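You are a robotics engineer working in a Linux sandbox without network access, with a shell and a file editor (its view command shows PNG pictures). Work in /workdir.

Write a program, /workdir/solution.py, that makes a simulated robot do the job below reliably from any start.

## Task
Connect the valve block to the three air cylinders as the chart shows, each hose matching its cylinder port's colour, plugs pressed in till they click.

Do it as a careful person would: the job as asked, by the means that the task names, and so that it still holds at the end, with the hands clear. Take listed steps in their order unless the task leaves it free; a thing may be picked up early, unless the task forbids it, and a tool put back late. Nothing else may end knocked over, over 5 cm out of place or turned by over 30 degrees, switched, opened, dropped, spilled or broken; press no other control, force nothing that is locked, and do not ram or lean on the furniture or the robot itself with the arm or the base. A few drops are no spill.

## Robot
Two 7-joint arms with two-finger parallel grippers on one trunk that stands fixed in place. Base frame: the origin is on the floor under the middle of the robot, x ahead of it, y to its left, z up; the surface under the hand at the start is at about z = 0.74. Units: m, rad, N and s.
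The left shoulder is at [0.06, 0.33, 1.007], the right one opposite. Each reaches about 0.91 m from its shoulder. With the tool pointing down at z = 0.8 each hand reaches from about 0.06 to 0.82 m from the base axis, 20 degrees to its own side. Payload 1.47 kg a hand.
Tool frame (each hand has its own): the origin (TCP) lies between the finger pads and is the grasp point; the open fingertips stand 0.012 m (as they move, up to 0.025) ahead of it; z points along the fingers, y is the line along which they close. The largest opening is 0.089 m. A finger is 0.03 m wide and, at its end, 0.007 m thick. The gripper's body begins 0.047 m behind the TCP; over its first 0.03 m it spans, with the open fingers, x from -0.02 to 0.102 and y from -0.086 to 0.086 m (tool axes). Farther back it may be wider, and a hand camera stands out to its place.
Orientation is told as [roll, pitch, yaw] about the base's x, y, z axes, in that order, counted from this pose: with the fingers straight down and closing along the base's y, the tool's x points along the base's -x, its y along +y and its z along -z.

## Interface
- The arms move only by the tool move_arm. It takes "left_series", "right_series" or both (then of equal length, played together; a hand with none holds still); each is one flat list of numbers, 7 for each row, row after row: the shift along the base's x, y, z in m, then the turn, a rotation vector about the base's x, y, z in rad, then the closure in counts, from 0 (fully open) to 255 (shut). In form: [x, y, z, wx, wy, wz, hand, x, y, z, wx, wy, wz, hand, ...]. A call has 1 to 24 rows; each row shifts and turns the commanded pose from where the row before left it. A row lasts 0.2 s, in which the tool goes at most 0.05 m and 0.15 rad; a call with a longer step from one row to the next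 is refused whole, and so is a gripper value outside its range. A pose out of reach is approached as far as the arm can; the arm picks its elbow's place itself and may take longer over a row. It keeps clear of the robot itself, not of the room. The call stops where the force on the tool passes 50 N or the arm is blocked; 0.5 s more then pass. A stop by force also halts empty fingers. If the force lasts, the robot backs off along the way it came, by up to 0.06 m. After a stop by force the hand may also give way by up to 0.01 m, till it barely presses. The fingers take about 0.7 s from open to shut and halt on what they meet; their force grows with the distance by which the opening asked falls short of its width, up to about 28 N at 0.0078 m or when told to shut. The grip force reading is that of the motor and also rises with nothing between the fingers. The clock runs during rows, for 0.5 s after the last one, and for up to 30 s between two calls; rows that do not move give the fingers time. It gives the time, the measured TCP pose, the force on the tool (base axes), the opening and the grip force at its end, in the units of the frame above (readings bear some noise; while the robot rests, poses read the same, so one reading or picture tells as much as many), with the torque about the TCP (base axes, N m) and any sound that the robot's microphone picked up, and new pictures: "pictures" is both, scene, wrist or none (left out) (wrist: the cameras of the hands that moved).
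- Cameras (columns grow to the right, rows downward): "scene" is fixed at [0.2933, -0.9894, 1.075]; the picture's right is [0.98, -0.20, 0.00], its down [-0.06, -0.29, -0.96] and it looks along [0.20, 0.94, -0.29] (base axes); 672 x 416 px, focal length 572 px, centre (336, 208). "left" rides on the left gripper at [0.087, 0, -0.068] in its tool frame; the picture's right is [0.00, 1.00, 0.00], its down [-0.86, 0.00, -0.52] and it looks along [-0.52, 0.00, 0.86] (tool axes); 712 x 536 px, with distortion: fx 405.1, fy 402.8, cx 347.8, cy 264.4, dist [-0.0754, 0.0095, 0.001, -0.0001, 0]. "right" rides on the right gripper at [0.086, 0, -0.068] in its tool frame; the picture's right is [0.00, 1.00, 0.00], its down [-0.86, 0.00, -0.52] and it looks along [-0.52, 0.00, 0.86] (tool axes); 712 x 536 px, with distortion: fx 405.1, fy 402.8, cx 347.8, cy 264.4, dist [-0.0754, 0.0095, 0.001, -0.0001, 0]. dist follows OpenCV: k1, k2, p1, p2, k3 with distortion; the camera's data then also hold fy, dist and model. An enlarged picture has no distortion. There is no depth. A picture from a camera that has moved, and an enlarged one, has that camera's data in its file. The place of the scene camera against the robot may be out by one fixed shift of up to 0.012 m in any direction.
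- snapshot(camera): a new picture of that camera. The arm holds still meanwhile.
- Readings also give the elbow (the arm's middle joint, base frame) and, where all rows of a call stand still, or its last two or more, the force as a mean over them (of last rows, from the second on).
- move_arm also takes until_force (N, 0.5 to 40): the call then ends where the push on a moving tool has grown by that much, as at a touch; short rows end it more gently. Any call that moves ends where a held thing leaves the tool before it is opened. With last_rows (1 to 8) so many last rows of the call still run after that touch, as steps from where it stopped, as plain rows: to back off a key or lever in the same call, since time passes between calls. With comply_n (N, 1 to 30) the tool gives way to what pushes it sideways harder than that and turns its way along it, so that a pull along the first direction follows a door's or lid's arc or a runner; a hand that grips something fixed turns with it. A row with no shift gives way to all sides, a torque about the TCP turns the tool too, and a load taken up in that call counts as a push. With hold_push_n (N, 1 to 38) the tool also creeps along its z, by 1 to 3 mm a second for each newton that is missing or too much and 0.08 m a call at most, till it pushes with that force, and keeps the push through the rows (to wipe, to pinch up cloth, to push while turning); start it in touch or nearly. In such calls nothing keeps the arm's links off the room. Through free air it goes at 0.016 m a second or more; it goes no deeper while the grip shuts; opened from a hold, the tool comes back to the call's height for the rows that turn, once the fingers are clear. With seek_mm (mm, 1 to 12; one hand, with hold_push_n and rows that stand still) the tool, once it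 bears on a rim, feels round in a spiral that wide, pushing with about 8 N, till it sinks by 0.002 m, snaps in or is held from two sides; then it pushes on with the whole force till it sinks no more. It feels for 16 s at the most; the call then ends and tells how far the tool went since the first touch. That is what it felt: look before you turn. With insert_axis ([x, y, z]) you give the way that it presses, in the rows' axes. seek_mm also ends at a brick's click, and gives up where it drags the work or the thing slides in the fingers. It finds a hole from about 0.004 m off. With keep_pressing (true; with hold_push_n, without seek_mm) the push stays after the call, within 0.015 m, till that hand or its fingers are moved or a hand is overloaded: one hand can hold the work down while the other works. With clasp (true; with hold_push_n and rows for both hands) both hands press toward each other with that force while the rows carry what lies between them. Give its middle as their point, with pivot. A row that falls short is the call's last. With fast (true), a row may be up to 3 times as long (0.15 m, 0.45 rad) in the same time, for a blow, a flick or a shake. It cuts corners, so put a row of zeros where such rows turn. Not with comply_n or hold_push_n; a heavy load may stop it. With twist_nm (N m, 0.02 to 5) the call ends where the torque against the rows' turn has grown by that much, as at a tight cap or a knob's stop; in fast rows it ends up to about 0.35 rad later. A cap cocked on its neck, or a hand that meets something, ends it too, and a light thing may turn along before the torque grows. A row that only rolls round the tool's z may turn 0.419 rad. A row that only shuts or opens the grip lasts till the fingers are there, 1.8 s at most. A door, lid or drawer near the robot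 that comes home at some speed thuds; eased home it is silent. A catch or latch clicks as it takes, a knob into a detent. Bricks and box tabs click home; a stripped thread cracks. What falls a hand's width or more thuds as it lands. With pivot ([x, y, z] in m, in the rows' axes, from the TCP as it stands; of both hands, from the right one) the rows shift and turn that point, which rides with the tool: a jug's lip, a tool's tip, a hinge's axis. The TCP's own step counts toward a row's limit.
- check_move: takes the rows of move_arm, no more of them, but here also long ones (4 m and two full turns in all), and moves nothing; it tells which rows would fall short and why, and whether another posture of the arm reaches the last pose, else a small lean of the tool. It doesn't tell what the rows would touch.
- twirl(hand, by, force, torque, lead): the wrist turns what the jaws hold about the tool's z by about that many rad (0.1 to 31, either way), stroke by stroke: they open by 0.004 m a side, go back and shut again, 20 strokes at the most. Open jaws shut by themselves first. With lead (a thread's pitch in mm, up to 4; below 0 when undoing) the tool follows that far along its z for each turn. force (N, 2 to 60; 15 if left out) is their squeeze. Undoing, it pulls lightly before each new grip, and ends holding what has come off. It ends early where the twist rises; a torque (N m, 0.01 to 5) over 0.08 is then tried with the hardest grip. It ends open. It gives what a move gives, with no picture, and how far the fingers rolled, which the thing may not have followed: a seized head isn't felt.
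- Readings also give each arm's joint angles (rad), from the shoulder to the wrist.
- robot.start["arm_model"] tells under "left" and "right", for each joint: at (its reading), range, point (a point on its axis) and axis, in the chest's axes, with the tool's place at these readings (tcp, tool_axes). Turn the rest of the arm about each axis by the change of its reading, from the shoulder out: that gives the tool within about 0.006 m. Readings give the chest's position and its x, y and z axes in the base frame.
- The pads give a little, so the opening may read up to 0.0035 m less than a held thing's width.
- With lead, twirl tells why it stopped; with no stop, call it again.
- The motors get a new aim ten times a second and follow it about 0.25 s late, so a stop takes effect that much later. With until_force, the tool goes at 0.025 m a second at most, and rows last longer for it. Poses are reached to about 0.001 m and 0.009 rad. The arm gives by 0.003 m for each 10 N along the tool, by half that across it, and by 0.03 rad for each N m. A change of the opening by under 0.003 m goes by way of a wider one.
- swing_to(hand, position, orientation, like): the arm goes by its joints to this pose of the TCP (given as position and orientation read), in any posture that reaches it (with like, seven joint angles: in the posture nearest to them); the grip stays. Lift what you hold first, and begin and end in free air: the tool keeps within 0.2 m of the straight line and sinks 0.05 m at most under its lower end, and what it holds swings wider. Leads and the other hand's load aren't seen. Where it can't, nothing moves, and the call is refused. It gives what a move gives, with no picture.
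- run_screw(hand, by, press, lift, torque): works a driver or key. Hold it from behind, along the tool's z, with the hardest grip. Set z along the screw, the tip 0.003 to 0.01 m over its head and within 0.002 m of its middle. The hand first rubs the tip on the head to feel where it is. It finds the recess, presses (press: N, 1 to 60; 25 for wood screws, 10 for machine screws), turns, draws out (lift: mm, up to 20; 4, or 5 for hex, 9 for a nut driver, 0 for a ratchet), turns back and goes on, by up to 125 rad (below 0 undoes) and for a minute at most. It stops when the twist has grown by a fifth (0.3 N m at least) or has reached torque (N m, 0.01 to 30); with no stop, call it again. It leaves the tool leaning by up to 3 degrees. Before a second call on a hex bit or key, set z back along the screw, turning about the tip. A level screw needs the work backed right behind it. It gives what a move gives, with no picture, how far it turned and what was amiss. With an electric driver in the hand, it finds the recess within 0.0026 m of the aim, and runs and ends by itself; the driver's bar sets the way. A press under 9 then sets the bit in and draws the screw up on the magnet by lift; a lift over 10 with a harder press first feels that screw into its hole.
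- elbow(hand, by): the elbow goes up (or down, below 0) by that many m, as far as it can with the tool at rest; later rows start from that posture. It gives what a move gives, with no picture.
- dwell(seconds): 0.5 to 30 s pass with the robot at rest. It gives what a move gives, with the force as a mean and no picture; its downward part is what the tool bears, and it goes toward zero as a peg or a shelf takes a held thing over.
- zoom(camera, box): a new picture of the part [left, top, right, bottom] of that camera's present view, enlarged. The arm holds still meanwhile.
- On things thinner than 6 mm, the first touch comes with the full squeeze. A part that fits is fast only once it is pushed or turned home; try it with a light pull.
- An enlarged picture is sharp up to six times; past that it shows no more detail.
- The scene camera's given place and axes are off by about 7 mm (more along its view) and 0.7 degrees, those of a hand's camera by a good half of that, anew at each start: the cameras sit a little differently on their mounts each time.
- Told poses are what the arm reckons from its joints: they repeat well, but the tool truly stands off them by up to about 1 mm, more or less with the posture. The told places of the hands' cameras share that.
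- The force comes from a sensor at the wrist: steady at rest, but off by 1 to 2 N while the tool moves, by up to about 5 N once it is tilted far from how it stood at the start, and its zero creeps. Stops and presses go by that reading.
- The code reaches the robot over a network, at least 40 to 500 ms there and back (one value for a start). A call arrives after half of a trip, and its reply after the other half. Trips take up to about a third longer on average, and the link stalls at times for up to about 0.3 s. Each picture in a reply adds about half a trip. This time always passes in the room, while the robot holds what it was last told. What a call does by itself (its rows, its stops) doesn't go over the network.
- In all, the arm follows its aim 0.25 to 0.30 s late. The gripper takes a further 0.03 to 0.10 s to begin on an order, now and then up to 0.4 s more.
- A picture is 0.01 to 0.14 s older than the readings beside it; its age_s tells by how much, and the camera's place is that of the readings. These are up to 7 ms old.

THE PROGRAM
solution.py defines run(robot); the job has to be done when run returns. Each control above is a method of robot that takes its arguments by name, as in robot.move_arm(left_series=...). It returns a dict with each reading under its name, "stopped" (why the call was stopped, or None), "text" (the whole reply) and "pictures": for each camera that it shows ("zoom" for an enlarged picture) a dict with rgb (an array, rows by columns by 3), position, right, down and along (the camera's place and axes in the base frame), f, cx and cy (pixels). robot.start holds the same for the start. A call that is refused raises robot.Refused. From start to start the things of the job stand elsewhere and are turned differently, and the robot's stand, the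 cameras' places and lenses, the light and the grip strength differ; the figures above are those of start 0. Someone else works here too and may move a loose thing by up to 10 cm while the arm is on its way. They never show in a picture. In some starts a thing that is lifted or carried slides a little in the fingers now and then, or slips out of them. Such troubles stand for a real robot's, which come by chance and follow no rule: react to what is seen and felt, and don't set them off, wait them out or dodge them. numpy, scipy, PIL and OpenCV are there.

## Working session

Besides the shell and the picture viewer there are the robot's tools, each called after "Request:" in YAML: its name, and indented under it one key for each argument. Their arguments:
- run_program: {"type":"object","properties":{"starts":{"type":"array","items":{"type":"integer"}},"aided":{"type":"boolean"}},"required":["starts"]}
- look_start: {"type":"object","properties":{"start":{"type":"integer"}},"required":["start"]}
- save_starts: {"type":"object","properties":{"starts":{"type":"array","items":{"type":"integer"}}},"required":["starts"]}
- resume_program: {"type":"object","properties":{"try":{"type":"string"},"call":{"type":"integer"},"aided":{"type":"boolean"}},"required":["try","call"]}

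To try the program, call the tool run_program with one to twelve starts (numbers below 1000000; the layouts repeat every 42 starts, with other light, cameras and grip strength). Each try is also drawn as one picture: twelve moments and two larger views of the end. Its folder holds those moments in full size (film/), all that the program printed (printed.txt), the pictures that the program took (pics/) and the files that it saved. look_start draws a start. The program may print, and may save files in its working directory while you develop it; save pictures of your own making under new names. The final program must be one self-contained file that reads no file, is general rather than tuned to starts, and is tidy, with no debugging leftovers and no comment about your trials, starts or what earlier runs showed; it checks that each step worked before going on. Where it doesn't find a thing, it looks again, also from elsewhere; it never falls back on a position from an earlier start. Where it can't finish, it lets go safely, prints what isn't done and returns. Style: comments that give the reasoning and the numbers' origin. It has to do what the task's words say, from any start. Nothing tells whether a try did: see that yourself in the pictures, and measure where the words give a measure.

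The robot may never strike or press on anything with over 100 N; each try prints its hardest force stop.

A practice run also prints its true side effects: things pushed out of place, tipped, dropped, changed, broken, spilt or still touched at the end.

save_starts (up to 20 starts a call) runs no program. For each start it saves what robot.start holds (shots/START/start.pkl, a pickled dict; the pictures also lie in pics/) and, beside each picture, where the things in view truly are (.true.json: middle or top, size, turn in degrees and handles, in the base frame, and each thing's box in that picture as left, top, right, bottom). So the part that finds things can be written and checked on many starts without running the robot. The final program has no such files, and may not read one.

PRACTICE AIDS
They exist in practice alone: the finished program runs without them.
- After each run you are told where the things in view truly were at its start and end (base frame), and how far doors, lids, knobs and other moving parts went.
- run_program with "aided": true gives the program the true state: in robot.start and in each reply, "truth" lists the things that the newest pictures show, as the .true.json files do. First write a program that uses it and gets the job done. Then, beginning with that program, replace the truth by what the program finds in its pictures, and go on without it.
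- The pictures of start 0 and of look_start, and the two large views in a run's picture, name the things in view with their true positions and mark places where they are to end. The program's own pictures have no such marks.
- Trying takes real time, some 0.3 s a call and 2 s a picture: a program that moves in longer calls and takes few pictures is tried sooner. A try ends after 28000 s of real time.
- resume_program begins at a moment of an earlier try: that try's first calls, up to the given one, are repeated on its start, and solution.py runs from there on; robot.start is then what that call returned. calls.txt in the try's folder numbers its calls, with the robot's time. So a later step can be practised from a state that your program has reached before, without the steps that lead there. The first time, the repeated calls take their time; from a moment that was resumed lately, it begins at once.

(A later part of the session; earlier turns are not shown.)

```bash
cd /workdir/dev; cat p/h_job.py | sed -n 1,420p
```

```text
# ---------------------------------------------------------------- the job

class Job:
    """Looks, takes the one step that is due, and looks again, till the chart is met."""

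    def __init__(self, robot):
        link, self.room = Link(robot), Room()
        left, right = Arm(link, self.room, "left"), Arm(link, self.room, "right")
        left.other, right.other = right, left
        self.arms = {"blue": left, "red": right}    # each takes the hoses that lie on its side
        self.wanted = []                    # the chart's hoses as (colour, first port, second port)
        self.given_up = []                  # those of them for which no hose could be freed
        self.seated = {}                    # the colour of the plug that has clicked into a port
        self.hoses = {colour: [] for colour in COLOURS}
        self.views = {}                     # of each colour whose hoses were not touched since
        self.cleared = 0                    # how often a hose was lifted off the fixture
        self.caught = []                    # the plugs' tips, each time that a hose would not lift
        self.fumbles = 0                    # how many grips on a plug have failed in a row
        self.tries = collections.Counter()  # for each port, the steps spent on bringing a plug

    # ------------------------------------------------------------ the survey

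    def first_sight(self, sights, read):
        """Try each (eye, target) with either hand till the picture can be read."""
        for (eye, target), arm, azimuth in itertools.product(sights, self.arms.values(), (0, 25, -25)):
            pose = Camera.pose(np.array(eye), np.array(target), azimuth)
            try:
                arm.other.park()
                joints = arm.free_posture(pose)
                if joints is not None:
                    arm.travel(joints)
                    view = arm.picture()
                    return view, read(view)
            except Trouble:
                continue
        raise Trouble("the valve block or the chart was not found")

    def survey(self):
        """Find the fixture and the chart, calibrate both cameras on the ports, read the chart."""
        room = self.room
        room.clear()
        for arm in self.arms.values():
            arm.grip(OPENING)
        _, place = self.first_sight([((x, y, 1.22), (x + 0.08, y, PORT_Z))
                                     for y in (0.05, 0.2, -0.1) for x in (0.52, 0.42)], find_fixture)
        room.add_fixture(*place)
        room.add_box((0.27, -2, 0), (2, 2, 1.02))       # the chart stands somewhere in here
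        chart_view, chart = self.first_sight(
            [(room.place(x, y, 1.15), room.place(0.36, y, 0.87))
             for x in (0.0, 0.06) for y in (0.08, -0.08, 0.24)], Chart)
        self.furnish(place, chart)
        ports, views = np.array(list(room.ports.values())), []
        for arm in self.arms.values():
            # Near and far views tell a camera's shift from its turn.
            arm.other.park()
            views += arm.tour(arm.viewpoints(ports, 5, (0.2, 0.27), 50)
                              + arm.viewpoints(ports, 3, (0.38, 0.48)))
        place = calibrate(views, place)
        chart_view.aim()
        chart = Chart(chart_view)
        self.furnish(place, chart)
        order = chart.cylinder_order(views, room)
        lines = [(colour, valve, order[cylinder]) for colour, valve, cylinder in chart.hoses]
        # Each arm serves the ports that are farthest from it first, while the way is still free.
        # Of a hose's two ports the nearer comes first, so that its other plug stays on the table.
        lines.sort(key=lambda line: (self.arms[line[0]].side * PORTS[line[0], line[2]][1],
                                     COLOURS.index(line[0])))
        self.wanted = [(colour, *sorted([("valve", valve), (colour, cylinder)],
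                                        key=lambda key: -self.arms[colour].side * PORTS[key][1]))
                       for colour, valve, cylinder in lines]

    def furnish(self, place, chart):
        self.room.clear()
        self.room.add_fixture(*place)
        self.room.add_chart(chart.corner, chart.axes, chart.WIDTH, chart.HEIGHT)

    # ------------------------------------------------------------ looking at the hoses

    def all_hoses(self):
        return [hose for colour in COLOURS for hose in self.hoses[colour]]

    def hose_at(self, key):
        return next((hose for hose in self.hoses[self.seated[key]] if key in hose.ports), None)

    def field(self, side):
        """Points over that side of the table and in the space where connected hoses arch."""
        table = itertools.product(np.linspace(-.13, .33, 8), side * np.linspace(.04, .53, 9), [.75])
        arches = itertools.product((-.02, .08, .18), (-.12, 0, .12), (.81, .88, .95))
        points = np.array([self.room.place(*point) for point in (*table, *arches)])
        return points[self.room.gaps(points) > 0.005]

    def look(self, colour):
        """Find the hoses of that colour, with more views for as long as something is unclear."""
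        arm = self.arms[colour]
        arm.other.park()
        known = [hose.course[::6] for hose in self.hoses[colour]]
        views = arm.tour(arm.viewpoints(np.concatenate([self.field(arm.side)] + known), 6, (.38, .52)))
        earlier = self.hoses[colour]
        for attempt in range(3):
            self.note_empty_ports(views)
            seated = self.standing_plugs(colour)
            loose = find_plugs(views, self.room, colour, seated)[:7 - len(seated)]
            hoses = find_hoses(views, self.room, seated + loose,
                               lambda first, second: self.expected(first, second, earlier))
            unclear = [hose for hose in hoses if len(hose.plugs) < 2 or (hose.ports and hose.margin < 8)]
            pressing = len(hoses) < 3 or any(hose.ports for hose in unclear)
            if attempt == 2 or not (pressing or (unclear and attempt == 0)):
                break
            if len(hoses) < 3:
                arm = arm if attempt == 0 else arm.other
                arm.other.park()
                views += arm.tour(arm.viewpoints(self.field(arm.side), 4, (0.4, 0.55)))
            else:
                points = np.concatenate([self.whereabouts(hose) for hose in unclear])
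                middle = (points.min(0) + points.max(0)) / 2
                views += arm.tour(arm.viewpoints(points, 3, (0.28, 0.45), 35),
                                  middle, norm(points - middle).max() + 0.02)
        self.hoses[colour], self.views[colour] = hoses, views
        # The same views show how the connected hoses of the other colour stand by now.
        other = OPPOSITE[colour]
        if other not in self.views:
            arches = find_hoses(views, self.room, self.standing_plugs(other),
                                lambda first, second: self.expected(first, second, []))
            self.hoses[other] = arches + [hose for hose in self.hoses[other] if not hose.ports]
        self.note_obstacles()
        for view in views:
            view.fields.clear()             # they are large, and made anew when needed

    def whereabouts(self, hose):
        """Points along a hose and, if a plug is missing, round where its course ends."""
        around = hose.course[-1] + np.random.default_rng(0).normal(0, 0.03, (40, 3))
        around = around[self.room.gaps(around) > 0.003] if len(hose.plugs) < 2 else around[:0]
        return np.concatenate([hose.course[::5], around[:15]])

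    def standing_plugs(self, colour):
        return [standing(self.room, colour, key) for key in self.seated if self.seated[key] == colour]

    def note_empty_ports(self, views):
        """A plug has come out again if it is not seen while the port's hole is."""
        for key, colour in list(self.seated.items()):
            if rise_in_port(views, self.room, colour, key)[1] > 1.5 and sum(
                    np.isfinite(port_pixel(view, key[0], self.room.ports[key])[0]) for view in views) > 1:
                del self.seated[key]

    def note_obstacles(self):
        points = np.concatenate([np.zeros((0, 3))] + [hose.course[::2] for hose in self.all_hoses()])
        self.room.hoses = points[points[:, 2] > PORT_Z + 0.015]
        self.room.posts = np.reshape([self.room.ports[key] + BARREL_L * Z for key in self.seated],
                                     (-1, 3))

    def expected(self, first, second, earlier):
        """What speaks for two plugs sharing a hose apart from the pictures, in units of cost."""
        if first.port or second.port:
            return 12 * any({first.port, second.port} == set(line[1:]) for line in self.wanted)
        for hose in earlier:
            if sum(norm(plug.tip - old.tip) < 0.006 for plug in (first, second) for old in hose.plugs) == 2:
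                return min(hose.margin, 12)
        # A hose that has not been used lies in a U with its plugs side by side.
        apart = first.middle() - second.middle()
        return 6 * (first.way @ second.way > 0.98 and abs(norm(apart) - 0.047) < 0.006
                    and abs(apart @ first.way) < 0.008)

    def obstacles(self, hose=None, plug=None, point=None):
        """The plugs and the hoses as spheres, less what is to be gripped: the plug, and its
        hose round the point. Without a point, all that is loose of that hose is left out."""
        solid = [p.spheres() for colour in COLOURS for p in self.standing_plugs(colour)]
        soft = [NO_SPHERES]
        for other in self.all_hoses():
            if other is not hose or point is not None:
                solid += [p.spheres() for p in other.plugs if p is not plug and not p.port]
                spheres = other.spheres()
                soft.append(spheres[norm(spheres[:, :3] - point) > 0.04] if other is hose else spheres)
        return np.concatenate([NO_SPHERES] + solid), np.concatenate(soft)

    # ------------------------------------------------------------ deciding

    def missing(self):
        """The chart's hoses that are not in yet, or whose two plugs are not of one hose."""
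        def crossed(first, second):
            hose = self.hose_at(first) if self.seated[first] in self.views else None
            return hose and second not in hose.ports and len(hose.plugs) == 2 and hose.margin > 8

        return [line for line in self.wanted if line not in self.given_up
                and (not self.seated.keys() >= set(line[1:]) or crossed(*line[1:]))]

    def step(self):
        """Do the next thing; True once all is done and has been seen to be so."""
        if not self.wanted:
            return self.survey()
        missing = self.missing()
        for colour in COLOURS:
            due = not missing or colour == missing[0][0] or not self.hoses[colour]
            if due and colour not in self.views:
                return self.look(colour)
        if not missing:
            return self.check_seats()
        colour, first, second = missing[0]
        loose = [hose for hose in self.all_hoses() if not hose.ports and self.catches(hose) < 3]
        for hose in loose:
            if self.catches(hose) or (self.cleared < 6 and self.lies_on_fixture(hose)):
                if hose.colour not in self.views:
                    return self.look(hose.colour)
                self.cleared += 1
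                return self.shift(hose, hose.plugs[0], HOSE_L / 2)
        if first in self.seated and second in self.seated:
            return self.pull_out(second)
        if second in self.seated:
            first, second = second, first
        if first in self.seated:
            hose = self.hose_at(first)
            if len(hose.ports) == 2:
                return self.pull_out(next(key for key in hose.ports if key != first))
            if len(hose.plugs) < 2 or self.tries[second] >= 5:
                del self.tries[second]      # the free end is not to be had: begin this hose anew
                return self.pull_out(first, again=True)
            return self.connect([(hose, next(plug for plug in hose.plugs if not plug.port))], second)
        ends = [(hose, plug) for hose in loose if hose.colour == colour for plug in hose.plugs]
        if ends:
            return self.connect(ends, first)
        stuck = [hose for hose in self.hoses[colour] if self.catches(hose)]
        if len(stuck) > sum(line[0] == colour for line in self.given_up):
            self.given_up.append(missing[0])
            raise Trouble(f"a {colour} hose is stuck fast")
        del self.views[colour]
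        raise Trouble(f"no loose {colour} hose was found")

    def catches(self, hose):
        """How often the hose could not be lifted from where it lies. After three times it is
        left alone, since more force would tear it."""
        return max(sum(norm(plug.tip - tip) < 0.015 for tip in self.caught) for plug in hose.plugs)

    def lies_on_fixture(self, hose):
        ports = np.array(list(self.room.ports.values()))
        points = np.concatenate([hose.course] + [plug.spheres()[:, :3] for plug in hose.plugs])
        return norm(points[points[:, 2] > PORT_Z - 0.004][:, None] - ports).min(initial=9) < 0.03

    def connect(self, ends, key):
        """Bring the best of these ends (hose, plug) into the port, or else to a better place."""
        colour, side = ends[0][0].colour, self.arms[ends[0][0].colour].side

        def awkward(end):
            # A hose on top of it would be carried off, and those nearer the fixture be swept up.
            hose, plug = end
            return (4 * sum(hose.lies_under(other) for other in self.all_hoses())
                    + 8 * side * self.room.local(plug.tip)[1] + 3 * (len(hose.plugs) < 2)
                    + 6 * side * self.room.local(hose.course)[:, 1].mean())

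        options = []
        self.tries[key] += 1
        for arm, extra in ((self.arms[colour], 0), (self.arms[colour].other, 2.5)):
            # A grip's angle is as good as the best way into the port that it leaves.
            ways = {angle: entry[0] for angle in ANGLES for entry in
                    entries(arm, in_hand(colour, angle), key, *self.obstacles(ends[0][0]))[:1]}
            angles = {angle: (angle - ANGLES[0]) / 20 + 1.5 * (cost - min(ways.values()))
                      for angle, cost in ways.items()}
            for hose, plug in ends:
                found = grips(arm, plug, angles, BEHIND, BITES, *self.obstacles(hose, plug, plug.at(.04)))
                options += [(awkward((hose, plug)) + extra + cost, arm, hose, plug, pose, joints)
                            for cost, pose, joints in found[:3]]
            if options:
                break
        best = min(ends, key=awkward)
        # A little chance keeps a grip that fails from being tried again and again.
        option = min(options, key=lambda option: option[0] + arm.chance.uniform(0, 0.2), default=None)
        if option is None or option[0] > awkward(best) + 2 + self.tries[key] or self.fumbles >= 2:
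            self.fumbles = 0
            return self.shift(*best, 0.012)
        _, arm, hose, plug, pose, joints = option
        self.fumbles += 1
        held = self.take_plug(arm, plug, pose, joints)
        self.fumbles = 0
        self.deliver(arm, hose, held, key)

    # ------------------------------------------------------------ handling

    def take_plug(self, arm, plug, pose, joints):
        """Grip and lift a loose plug, after a last look; gives it in the tool frame."""
        views = self.views.pop(plug.colour)
        arm.other.park()
        arm.travel(joints)
        near = arm.close_up(plug.middle(), 0.04)
        fresh = fit_plug(views + [near] * 3, plug, sinking(self.room), 0.001, 0.05)
        if plug_misfit([near], plug.colour, fresh.tip[None], fresh.way[None])[0, 0] > 1.6:
            raise Trouble("the plug is no longer where it was")
        fresh = levelled(fresh)
        spin = turn(np.cross(plug.way, fresh.way))
        position, axes = fresh.middle() + spin @ (pose[0] - plug.middle()), spin @ pose[1]
        position[2] += max(0.001 - self.room.gaps(position + OUTLINE @ axes.T).min(), 0)
        self.close_on(arm, position, axes)
        if abs(arm.width() - 2 * BARREL_R) > 0.003:
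            arm.grip(OPENING)
            raise Trouble("the fingers did not close on the barrel")
        held = fresh.seen_from(arm.pose())
        arm.slide(arm.pose()[0] + 0.05 * Z, until_force=8)
        return centred(held)

    def close_on(self, arm, position, axes):
        arm.slide(position + 0.02 * Z, axes)
        arm.slide(position, axes, step=0.005, until_force=7)
        if norm(arm.pose()[0] - position) > 0.004:
            raise Trouble("the fingers met something on their way down")
        arm.grip(0)

    def carry(self, arm, held, anchor, joints):
        """Bring the hand with a held end to that posture.

        A hose that a port holds has to stay within its reach. A loose one is first drawn up over
        the middle of its side of the table. That frees it from its neighbours and sets its other
        plug down away from the table's edge and from the piston rods, under which it would jam.
        The hand comes down again before it nears the fixture, so as not to drag that plug along."""
        def wish(position, axes):
            tip, tail = (position + axes @ held.at(behind) for behind in (0, 0.08))
            cost = 100 * np.maximum(0.05 - self.room.gaps(tip), 0)
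            cost += 400 * np.maximum(0.03 - norm(tip[:, None] - self.room.posts).min(1, initial=9), 0)
            if anchor is not None:
                cost += 600 * np.maximum(norm(tail - anchor - 0.07 * Z) - 0.26, 0)
            return cost

        side, via = self.arms[held.colour].side, []
        if anchor is None:
            via.append(self.room.place(arm.chance.uniform(0.08, 0.12), 0.3 * side, 1.1))
            if side * self.room.local(arm.forward(joints)[0][0])[1] < 0.16:
                via.append(self.room.place(0.0, 0.24 * side, 0.89))
        if arm.holds():
            arm.travel(joints, via, wish)
        if not arm.holds():
            raise Trouble("the hose slipped out of the fingers")

    def anchor(self, hose):
        """The place of the port that holds the other end of a hose in the hand, if any."""
        return next((self.room.ports[key] for key in hose.ports if key in self.seated), None)

    def deliver(self, arm, hose, held, key):
        """Press the held plug into the port; if that fails, lay it down for a new grip."""
        self.forget(hose)
        try:
            found = entries(arm, held, key, *self.obstacles())
            if not found:
                raise Trouble("there is no way into the port with this grip")
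            _, azimuth, joints = found[0]
            self.carry(arm, held, self.anchor(hose), joints)
            self.press_in(arm, held, key, azimuth)
        except Trouble:
            if arm.holds():
                arm.other.park()
                self.lay_down(arm, held, self.anchor(hose))
            raise

    def forget(self, hose):
        """A hose in the hand is no longer where it was seen."""
        self.views.pop(hose.colour, None)
        self.hoses[hose.colour] = [other for other in self.hoses[hose.colour] if other is not hose]
        self.note_obstacles()

    def press_in(self, arm, held, key, azimuth):
        """From the outer point: hover over the port, have the other hand's camera measure the
        plug, press till it clicks, let go. The hand ends at the outer point in any case."""
        port, outer, usual, depth = self.room.ports[key], arm.pose(), held, 0
        try:
            for offset in SEARCH:
                held = self.hover(arm, held, key, azimuth)
                if not -0.002 < depth < HOLDING:    # a hose may have lain under pin or barrel
                    self.sweep(arm, held, port, azimuth)
                aim = port + about(Z, azimuth) @ offset + 0.0015 * Z
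                arm.slide(*upright(held, aim, azimuth), step=0.01)
                clicked, depth = self.press(arm, held)
                astray = norm((held.carried(arm.pose()).tip - port)[:2])
                if not clicked and depth > HOLDING and astray < 0.004:
                    # The port holds the plug by now, so the fingers can take it anew.
                    held = usual
                    arm.grip(OPENING)
                    arm.slide(*upright(held, port - min(depth, LATCH) * Z, azimuth), until_force=6)
                    arm.grip(0)
                    clicked, depth = self.press(arm, held)
                if clicked:
                    self.seated[key], self.tries[key] = held.colour, 0
                    return self.let_go(arm)
                arm.slide(arm.pose()[0] + (depth + HOVER) * Z, step=0.01)
            raise Trouble("the plug did not click in")
        finally:
            self.note_obstacles()
            self.withdraw(arm, outer)

    def hover(self, arm, held, key, azimuth):
        """Stand the plug over its port; gives it in the tool frame as it is measured there."""
        port = self.room.ports[key]
        for _ in range(4):
            pose = upright(held, port + HOVER * Z, azimuth)
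            arm.slide(*pose, until_force=6)
            if norm(arm.pose()[0] - pose[0]) > 0.005 or not arm.holds():
                raise Trouble("the plug did not get over its port")
            before, held = held, self.measure(arm, held)
            position, axes = upright(held, port - LATCH * Z, azimuth)
            if (self.room.gaps(position + OUTLINE @ axes.T).min() < -0.002
                    or not entries(arm, held, key, *self.obstacles(), [azimuth], LATCH)):
                break
            if norm(held.tip - before.tip) < 0.004 and held.way @ before.way > np.cos(0.1):
                return held                 # else measure again after the large correction
        raise Trouble("the plug has slid too far in the fingers")

    def sweep(self, arm, held, port, azimuth):
        """Push hoses away from the port with the pin, in a spiral just over the surface."""
        angles = np.linspace(0, 4 * np.pi, 25)
        spiral = 0.009 * np.minimum(angles / 6, 1) * np.exp(1j * angles)
        arm.slide(*upright(held, port + 0.002 * Z, azimuth), until_force=3)
        arm.rows([(step.real, step.imag, 0, 0, 0, 0) for step in np.diff(spiral)], until_force=5)

    def press(self, arm, held):
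        """Push the plug down a row at a time; gives whether it clicked and how deep its pin is.

        The arm gives about 1 mm for each N here. A pin that meets the chamfer slides in under
        5 N if the hand yields sideways, and the latch takes about 12 N."""
        start, rest, force, clicked = arm.pose()[0], arm.force(), np.zeros(3), False
        for _ in range(20):
            reply = arm.rows([(*0.0006 * force[:2], -0.003, 0, 0, 0)])
            clicked |= bool(re.search(r"heard:.*(snap|click)", reply["text"]))
            force, depth = arm.force() - rest, PORT_Z - held.carried(arm.pose()).tip[2]
            if (force[2] > (5 if clicked else 7 if depth < 0.0035 else 22) or depth > PIN_L + 0.006
```

```bash
cd /workdir/dev; cat p/h_job.py | sed -n 420,640p; cat p/g_plan.py
```

```text
            if (force[2] > (5 if clicked else 7 if depth < 0.0035 else 22) or depth > PIN_L + 0.006
                    or norm((arm.pose()[0] - start)[:2]) > 0.006):
                break
        arm.rows([(*0.0006 * force[:2], 0.0006 * force[2], 0, 0, 0)])       # take the load off
        return clicked, depth

    def withdraw(self, arm, outer):
        """Back to the outer pose and, with empty fingers, farther out from among the hoses."""
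        arm.slide(*outer, until_force=6)
        farther = outer[0] - 0.06 * outer[1][:, 2], outer[1]
        joints = None if arm.holds() else arm.solve(farther, arm.joints())
        if joints is not None and arm.gaps(*arm.shapes(joints))[0] > 0.02:
            arm.slide(*farther, until_force=6)

    def let_go(self, arm):
        """Open, and draw back along the fingers till they are clear of the plug."""
        arm.grip(OPENING)
        position, axes = arm.pose()
        arm.slide(position - 0.035 * axes[:, 2])

    def measure(self, arm, held):
        """The held plug as the other hand's camera shows it from the side, in the tool frame."""
        pose, watcher, fits = arm.pose(), arm.other, []
        guess, across = held.carried(pose), pose[1][:, 1]

        def penalty(tips, ways):            # the pads keep the barrel in their middle plane
            off = (tips - Plug.MIDDLE * ways - pose[0]) @ across
            return 0.04 * ((off / 0.0007) ** 2 + (ways @ across / 0.03) ** 2
                           + (norm(tips - guess.tip) / 0.01) ** 2 + (norm(ways - guess.way) / 0.2) ** 2)

        pin, blockers = guess.at(np.array([0, 0.008, 0.016])), np.concatenate(self.obstacles())
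        blockers[:, 3] += 0.004
        for attempt in range(4):
            views = []
            if attempt:
                views = watcher.tour(watcher.viewpoints(pin, 1, (0.22, 0.48), 10,
                                                        1e3 * np.outer(across, across), blockers),
                                     pin[2], 0.04)
            elif Camera.shows(watcher.pose(), pin).all() and norm(watcher.pose()[0] - pin[0]) < 0.42:
                views = [watcher.close_up(pin[2], 0.04)]
            for view in views:
                if abs(view.axes[:, 2] @ across) > 0.4:
                    plug = fit_plug([view.overlook(OPPOSITE[held.colour])], guess, penalty, 0.004, 0.2, 20)
                    fits.append(plug)
                    if plug.misfit < 1.4 and (view.inside("brass", plug.at(np.array([.002, .005]))) > 0.001).all():
                        return centred(plug.seen_from(pose))
                # Something hides the pin, so the next line of sight has to be another.
                blockers = np.vstack([blockers, (*pin[1] + 0.1 * unit(view.position - pin[1]), 0.025)])
        plug = min(fits, key=lambda plug: plug.misfit, default=guess)
        if plug.misfit > 1.6 or not arm.holds():
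            raise Trouble("the plug is not where the fingers should hold it")
        return centred(plug.seen_from(pose))

    def shift(self, hose, plug, distance):
        """Take plug or hose, about that far from the barrel's face and in whatever way there is
        room for, and lay that end where it is easy to grip."""
        colour, options = hose.colour, []
        course = np.concatenate([plug.at(PIN_L + STEP * np.arange(6)), hose.course_from(plug)])
        del self.views[colour]
        # Where a port holds the other end, only the last third can be lifted clear and carried.
        last = min(6 + int(HOSE_L / 3 / STEP) if hose.ports else 99, len(course) - 3)
        for arm in (self.arms[colour], self.arms[colour].other):
            for index in sorted([2, 4, *range(9, last, 2)], key=lambda k: abs(k * STEP - distance)):
                way = unit(course[index - 2] - course[index + 2])
                piece = Plug(colour, course[index] + (PIN_L + 0.015) * way, way)
                taken, bites = (plug, BITES + (0.002,)) if index < 6 else (None, HOSE_BITES)
                found = grips(arm, piece, {90: 0, 70: 1, 110: 1}, 0, bites, *self.obstacles(hose, taken, course[index]))
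                extra = 10 * abs(index * STEP - distance) + (taken is None) + arm.chance.uniform(0, 0.5)
                options += [(cost + extra, arm, index, pose, joints) for cost, pose, joints in found[:1]]
                if sum(option[0] < 3 for option in options) == 5:
                    break
            if options:
                break
        else:
            if hose.ports:
                return self.pull_out(hose.ports[0], again=True)
            raise Trouble(f"a {colour} hose cannot be reached")
        _, arm, index, (position, axes), joints = min(options, key=lambda option: option[0])
        arm.other.park()
        arm.travel(joints)
        if arm.close_up(course[index], 0.04).inside(colour, course[index]) < -0.004:
            raise Trouble("the hose is no longer where it was")
        # The hose is so thin that the fingertips have to go right down to the table.
        if course[index][2] < TABLE + 0.005:
            position[2] += TABLE - 0.001 - (position + OUTLINE @ axes.T)[:, 2].min()
        self.close_on(arm, position, axes)
        held = Plug(colour, plug.tip, plug.tip - course[index]).seen_from(arm.pose())
        self.forget(hose)
        lifted = arm.pose()[0] + norm(held.tip) * Z
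        if arm.slide(lifted, until_force=6 + 5 * self.catches(hose))["stopped"]:
            self.caught += [end.tip for end in hose.plugs if not hose.ports]
            arm.slide(position, axes, until_force=6)
            arm.grip(OPENING)
            raise Trouble("the hose is caught somewhere")
        self.lay_down(arm, held, self.anchor(hose))

    def lay_down(self, arm, held, anchor):
        """Lay the held end on a free part of the table, trailing out what hangs from the hand."""
        reach, refusals = norm(held.tip), 0
        for goal in resting_places(self.arms[held.colour], held.colour, reach, anchor,
                                   np.concatenate(self.obstacles())):
            position, axes = level(held, goal)
            above = position + max(reach - 0.06, 0) * goal.way + (reach + 0.02) * Z, axes
            joints = arm.free_posture(above, brushing=True)
            if (joints is None or arm.solve((position, axes), joints) is None
                    or self.room.gaps(position + OUTLINE @ axes.T).min() < 0.001):
                continue
            try:
                self.carry(arm, held, anchor, joints)
            except Refusal:
                refusals += 1
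                if refusals < 4:
                    continue
                raise
            arm.slide(position, axes, until_force=6)
            arm.grip(OPENING)
            arm.slide(arm.pose()[0] + 0.05 * Z)
            return
        raise Trouble("there is no place to lay the hose down")

    def seize(self, key, rise=0.0):
        """Grip the plug that stands in the port, coming as the hand leaves after pressing one in.

        Gives the arm, the plug in its tool frame and the outer pose."""
        colour = self.seated[key]
        solid, soft = self.obstacles()
        solid = solid[norm((solid[:, :3] - self.room.ports[key])[:, :2]) > 0.001]
        for angle, arm in itertools.product(ANGLES, (self.arms[colour], self.arms[colour].other)):
            held = in_hand(colour, angle)
            for _, azimuth, joints in entries(arm, held, key, solid, soft)[:1]:
                self.views.pop(colour, None)
                arm.other.park()
                arm.travel(joints)
                outer = arm.pose()
                position, axes = upright(held, standing(self.room, colour, key, rise).tip, azimuth)
                arm.slide(position - 0.035 * axes[:, 2], axes, until_force=6)
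                arm.slide(position, axes, until_force=6)
                if norm(arm.pose()[0] - position) > 0.004:
                    arm.slide(*outer, until_force=6)
                    raise Trouble("the fingers did not get round the plug")
                arm.grip(0)
                return arm, held, outer
        raise Trouble("a plug in its port cannot be reached")

    def pull_out(self, key, again=False):
        """Take a plug out of its port and lay it down, or draw its hose out and put it in again."""
        hose = self.hose_at(key)
        arm, held, outer = self.seize(key)
        arm.slide(arm.pose()[0] + (PIN_L + HOVER) * Z, step=0.005, until_force=25)
        del self.seated[key]
        self.forget(hose)
        self.withdraw(arm, outer)
        if again:
            self.deliver(arm, hose, held, key)
        else:
            self.lay_down(arm, held, self.anchor(hose))

    def check_seats(self):
        """Look closely at every plug, and press again the first that stands proud of its port."""
        views = []
        for arm in self.arms.values():
            arm.other.park()
            plugs = np.array([self.room.ports[key] + Z * BARREL_L / 2 for key in self.seated
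                              if arm.side * PORTS[key][1] >= 0])
            views += arm.tour(arm.viewpoints(plugs, 3, (0.28, 0.45), 20), plugs.mean(0), 0.11)
        for key, colour in self.seated.items():
            rise, misfit = rise_in_port(views, self.room, colour, key)
            if rise > 0.0016 and misfit < 1.5:
                arm, held, outer = self.seize(key, rise)
                self.press(arm, held)
                self.let_go(arm)
                self.withdraw(arm, outer)
                return False
        self.note_empty_ports(views)
        if self.missing():
            self.views.clear()
        return not self.missing()

    def come_clear(self):
        """Let go of whatever is held, low over the table beside the fixture, and raise the hands."""
        for arm in self.arms.values():
            if arm.holds():
                x, y, z = self.room.local(arm.pose()[0])
                if abs(y) < 0.2:
                    arm.slide(self.room.place(min(x, 0.05), 0.22 * arm.side, max(z, 0.86)), until_force=4)
                arm.slide(arm.pose()[0] * (1, 1, 0) + TABLE * Z, until_force=4)
            if arm.closure == 255:
                arm.grip(OPENING)
            position, axes = arm.pose()
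            if self.room.gaps(position + OUTLINE @ axes.T).min() < 0.025:
                arm.slide(position + 0.04 * Z, until_force=10)


def port_name(key):
    kind, index = key
    return f"valve port {index + 1}" if kind == "valve" else f"cylinder {index + 1} from the left"


def run(robot):
    job, last_trouble = Job(robot), None
    # Without mishaps the job takes about 30 steps: a look before each of the twelve plugs.
    for _ in range(120):
        try:
            job.come_clear()
            if job.step():
                break
        except Trouble as trouble:
            last_trouble = trouble
    else:
        print(f"Not finished or not checked; the last trouble was that {last_trouble}.")
    for colour, *ports in job.missing() + job.given_up:
        print(f"Not done: the {colour} hose between", " and ".join(map(port_name, ports)))
    for action in (job.come_clear, *(arm.park for arm in job.arms.values())):
        try:
            action()
        except Trouble as trouble:
            print("A hand may not be clear:", trouble)


# ---------------------------------------------------------------- choosing grips and approaches

OPENING = 0.026                 # 6 mm of play on each side of a barrel
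OUTLINE = hand_points(OPENING)
ANGLES = (56, 62, 68)           # between fingers and pin: with less the hand's body meets the hose,
#                                 with more it meets the fixture once the plug is upright
BEHIND = 0.0035                 # the pads keep off this much of the barrel, to let it go home
BITES = (0.009, 0.0072, 0.0056, 0.004)      # 0.0056 is the most that the table allows
HOSE_BITES = (0.008, 0.004, 0.002, 0.0005, -0.001)
HOVER = 0.02                    # height of the pin's tip over its port before the last descent
HOLDING, LATCH = 0.006, 0.009   # depths of the pin: the port holds it, it meets the latch
# Aims round a port, along and across the hand. The chamfer catches a pin from 1.3 mm off, and
# the camera that watches from the side is least sure across.
SEARCH = np.array([(0, 0, 0), (0, 2, 0), (0, -2, 0), (2, 0, 0), (-2, 0, 0), (0, 4, 0), (0, -4, 0)]) / 1000


def gripping(plug, angle, roll, behind, bite):
    """The tool's pose for a grip on the barrel.

    The tool leans back over the hose so that its z makes the angle with the pin, and is rolled
    round the plug. The pads' leading corner lies that far behind the barrel's face, and their
    lowest corner reaches by the bite past the barrel's axis."""
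    way = plug.way
    up = about(way, roll) @ unit(Z + 1e-3 * X - way * (way @ (Z + 1e-3 * X)))
    cos, sin = np.cos(np.radians(angle)), np.sin(np.radians(angle))
    x, z = -sin * way - cos * up, cos * way - sin * up
    corner = plug.at(PIN_L + behind) + (max(0.030 * cos, 0) - bite) * up
    return corner + 0.015 * x - 0.025 * z, np.array([x, np.cross(z, x), z]).T


def crowding(pose, width, spheres):
    """How deep (m) the hand stands in the spheres."""
    if not len(spheres):
        return 0.0
    return max(0.0, (spheres[:, 3] - hand_gaps(pose, width, spheres[:, :3]).min(1)).max())


def pinching(pose, spheres):
    """Whether any of the spheres lies between the pads' faces, and might be taken along."""
    local = np.abs((spheres[:, :3] - pose[0]) @ pose[1] - (0, 0, 0.004)) - (.015, OPENING / 2, .021)
    return (spheres[:, 3] - local.max(1)).max(initial=0) > 0.001


def grips(arm, plug, angles, behind, bites, solid, soft):
    """The free grips on a plug as (cost, pose, joints 0.05 m above it), the best first.

    Solid spheres (plugs) may not be met; soft ones (hoses) may be brushed at a cost.
    The angles come with their costs, the bites in order of preference; the last is a makeshift."""
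    solid, soft = (s[norm(s[:, :3] - plug.tip) < 0.3] for s in (solid, soft))
    found = []
    for angle, roll in itertools.product(angles, range(-180, 180, 15)):
        options = []
        for rank, bite in enumerate(bites):
            pose = position, axes = gripping(plug, angle, roll, behind, bite)
            above = [position + height * Z for height in (0, 0.012, 0.025, 0.05)]
            if axes[2, 2] < -0.45 and not pinching(pose, solid) and all(
                    arm.room.gaps(point + OUTLINE @ axes.T).min() > 0.001
                    and crowding((point, axes), OPENING, solid) < 0.001 for point in above):
                near = soft[norm(soft[:, :3] - position) < 0.04]
                options.append((0.1 * rank + (bite == bites[-1]) + 2 * pinching(pose, soft)
                                + 60 * crowding(pose, OPENING, soft)
                                + 200 * crowding(pose, OPENING, near), pose))
        if not options:
            continue
        cost, (position, axes) = min(options, key=lambda option: option[0])
        joints = arm.solve((position, axes))
        high = None if joints is None else arm.solve((position + 0.05 * Z, axes), joints)
        if high is not None and arm.link_gaps(arm.shapes([joints, high])[2]).min() > 0.005:
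            found.append((cost + angles[angle] + abs(axes[2, 1]), (position, axes), high))
    return sorted(found, key=lambda grip: grip[0])


def in_hand(colour, angle):
    """A plug in the tool frame, as the usual grip at that angle holds it."""
    plug = Plug(colour, np.zeros(3), X)
    return plug.seen_from(gripping(plug, angle, 0, BEHIND, 0.0056))


def centred(held):
    """A held plug moved into the middle plane between the pads, as closing them does."""
    return Plug(held.colour, held.tip * (1, 0, 1), held.way * (1, 0, 1))


def upright(held, tip, azimuth):
    """The tool's pose that stands the held plug upright with its tip there."""
    axes = leaning(azimuth, np.degrees(np.arctan2(-held.way[0], held.way[2])))
    return tip - axes @ held.tip, axes


def entries(arm, held, key, solid, soft, azimuths=range(-90, 91, 10), depth=PIN_L):
    """The free ways into a port as (cost, azimuth, joints at the outer point), the best first.

    The hand comes in like a spear from the outer point, so that it parts standing hoses
    and can leave the same way."""
    port, found = arm.room.ports[key], []
    for azimuth in azimuths:
        back = -about(Z, azimuth) @ X
        outer = port + HOVER * Z + (0.05 if key[0] == "valve" else 0.11) * (back + 0.4 * Z)
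        tips = [port - depth * Z, port + HOVER * Z, (port + HOVER * Z + outer) / 2, outer]
        poses = [upright(held, tip, azimuth) for tip in tips]
        pins = np.linspace(tips[1], outer, 12)
        body = OUTLINE[OUTLINE[:, 2] < -0.02]
        gap = arm.room.gaps(poses[0][0] + body @ poses[0][1].T).min()
        if len(solid):
            gap = min(gap, (norm(pins[:, None] - solid[:, :3]) - solid[:, 3]).min() - BARREL_R,
                      *((hand_gaps(pose, OPENING, solid[:, :3]).min(1) - solid[:, 3]).min()
                        for pose in poses))
        low = arm.solve(poses[0]) if gap > 0.002 else None
        joints = None if low is None else arm.solve(poses[-1], low)
        if joints is None or np.abs(joints - low).max() > 0.9:
            continue
        if arm.link_gaps(arm.shapes([low, joints])[2]).min() < 0.005:
            continue
        brushed = sum((hand_gaps(pose, OPENING, soft[:, :3]).min(1) < 0.008).sum() for pose in poses)
        wanted = -arm.side * (10 if key[0] == "valve" else 40)
        cost = 150 * max(0.012 - gap, 0) + 0.02 * brushed + abs(azimuth - wanted) / 100
        cost += 0.3 * np.abs(joints - low).max() + 0.5 * abs(low[2])
        found.append((cost, azimuth, joints))
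    return sorted(found, key=lambda entry: entry[0])


def level(held, goal):
    """The tool's pose that lays the held plug like the goal, fingers as steep as they can be."""
    def frame(way, down):
        side = unit(np.cross(way, down))
        return np.array([way, side, np.cross(way, side)]).T

    axes = frame(goal.way, -Z) @ frame(held.way, Z).T
    position = goal.tip - axes @ held.tip
    lowest = (position + OUTLINE @ axes.T)[:, 2].min()
    return position + max(TABLE + 0.002 - lowest, 0) * Z, axes


def resting_places(arm, colour, reach, anchor, others):
    """Places for a plug on the arm's side of the table where it can take it up again, the best
    first. The hose is held at that reach behind the plug's tip; the anchor is the port that
    holds its other end, if any; others are spheres to keep away from."""
    room, places = arm.room, []
    for _ in range(1000):
        tip = room.place(arm.chance.uniform(-0.04, 0.18), arm.side * arm.chance.uniform(0.17, 0.48),
                         TABLE + BARREL_R)
        if anchor is None:
            twist = arm.chance.uniform(-110, 110)
            way, cost = about(Z, twist) @ -X, abs(twist) / 80
        else:
            # A hose lies slack, and stays put, if its plug points away at about 0.27 m.
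            out, twist = (tip - anchor) * (1, 1, 0), arm.chance.uniform(-50, 50)
            way, cost = about(Z, twist) @ unit(out), ((norm(out) - 0.27) / 0.05) ** 2 + abs(twist) / 60
        plug = Plug(colour, tip, way)
        line = plug.at(np.array([0, 0.02, 0.04, 0.07, 0.11, max(reach, 0.11)])) + 0.02 * Z
        free = min(norm(line[:3, None] - others[:, :3]).min(initial=9), 0.06)
        clear = min(room.gaps(line + 0.01 * Z).min(), 0.035)
        # A released plug springs aside, so the wrist should have 0.1 m of its reach to spare.
        stretch = norm(plug.at(max(reach, 0.17)) + 0.21 * Z - arm.points[0]) - 0.62
        places.append((cost + 80 * (0.06 - free) + 200 * (0.035 - clear) + 40 * max(stretch, 0), plug))
    for _, plug in sorted(places, key=lambda place: place[0])[:250]:
        position, axes = gripping(plug, ANGLES[0], 0, BEHIND, 0.0056)
        if arm.free_posture((position + 0.04 * Z, axes), brushing=True) is not None:
            yield plug
```

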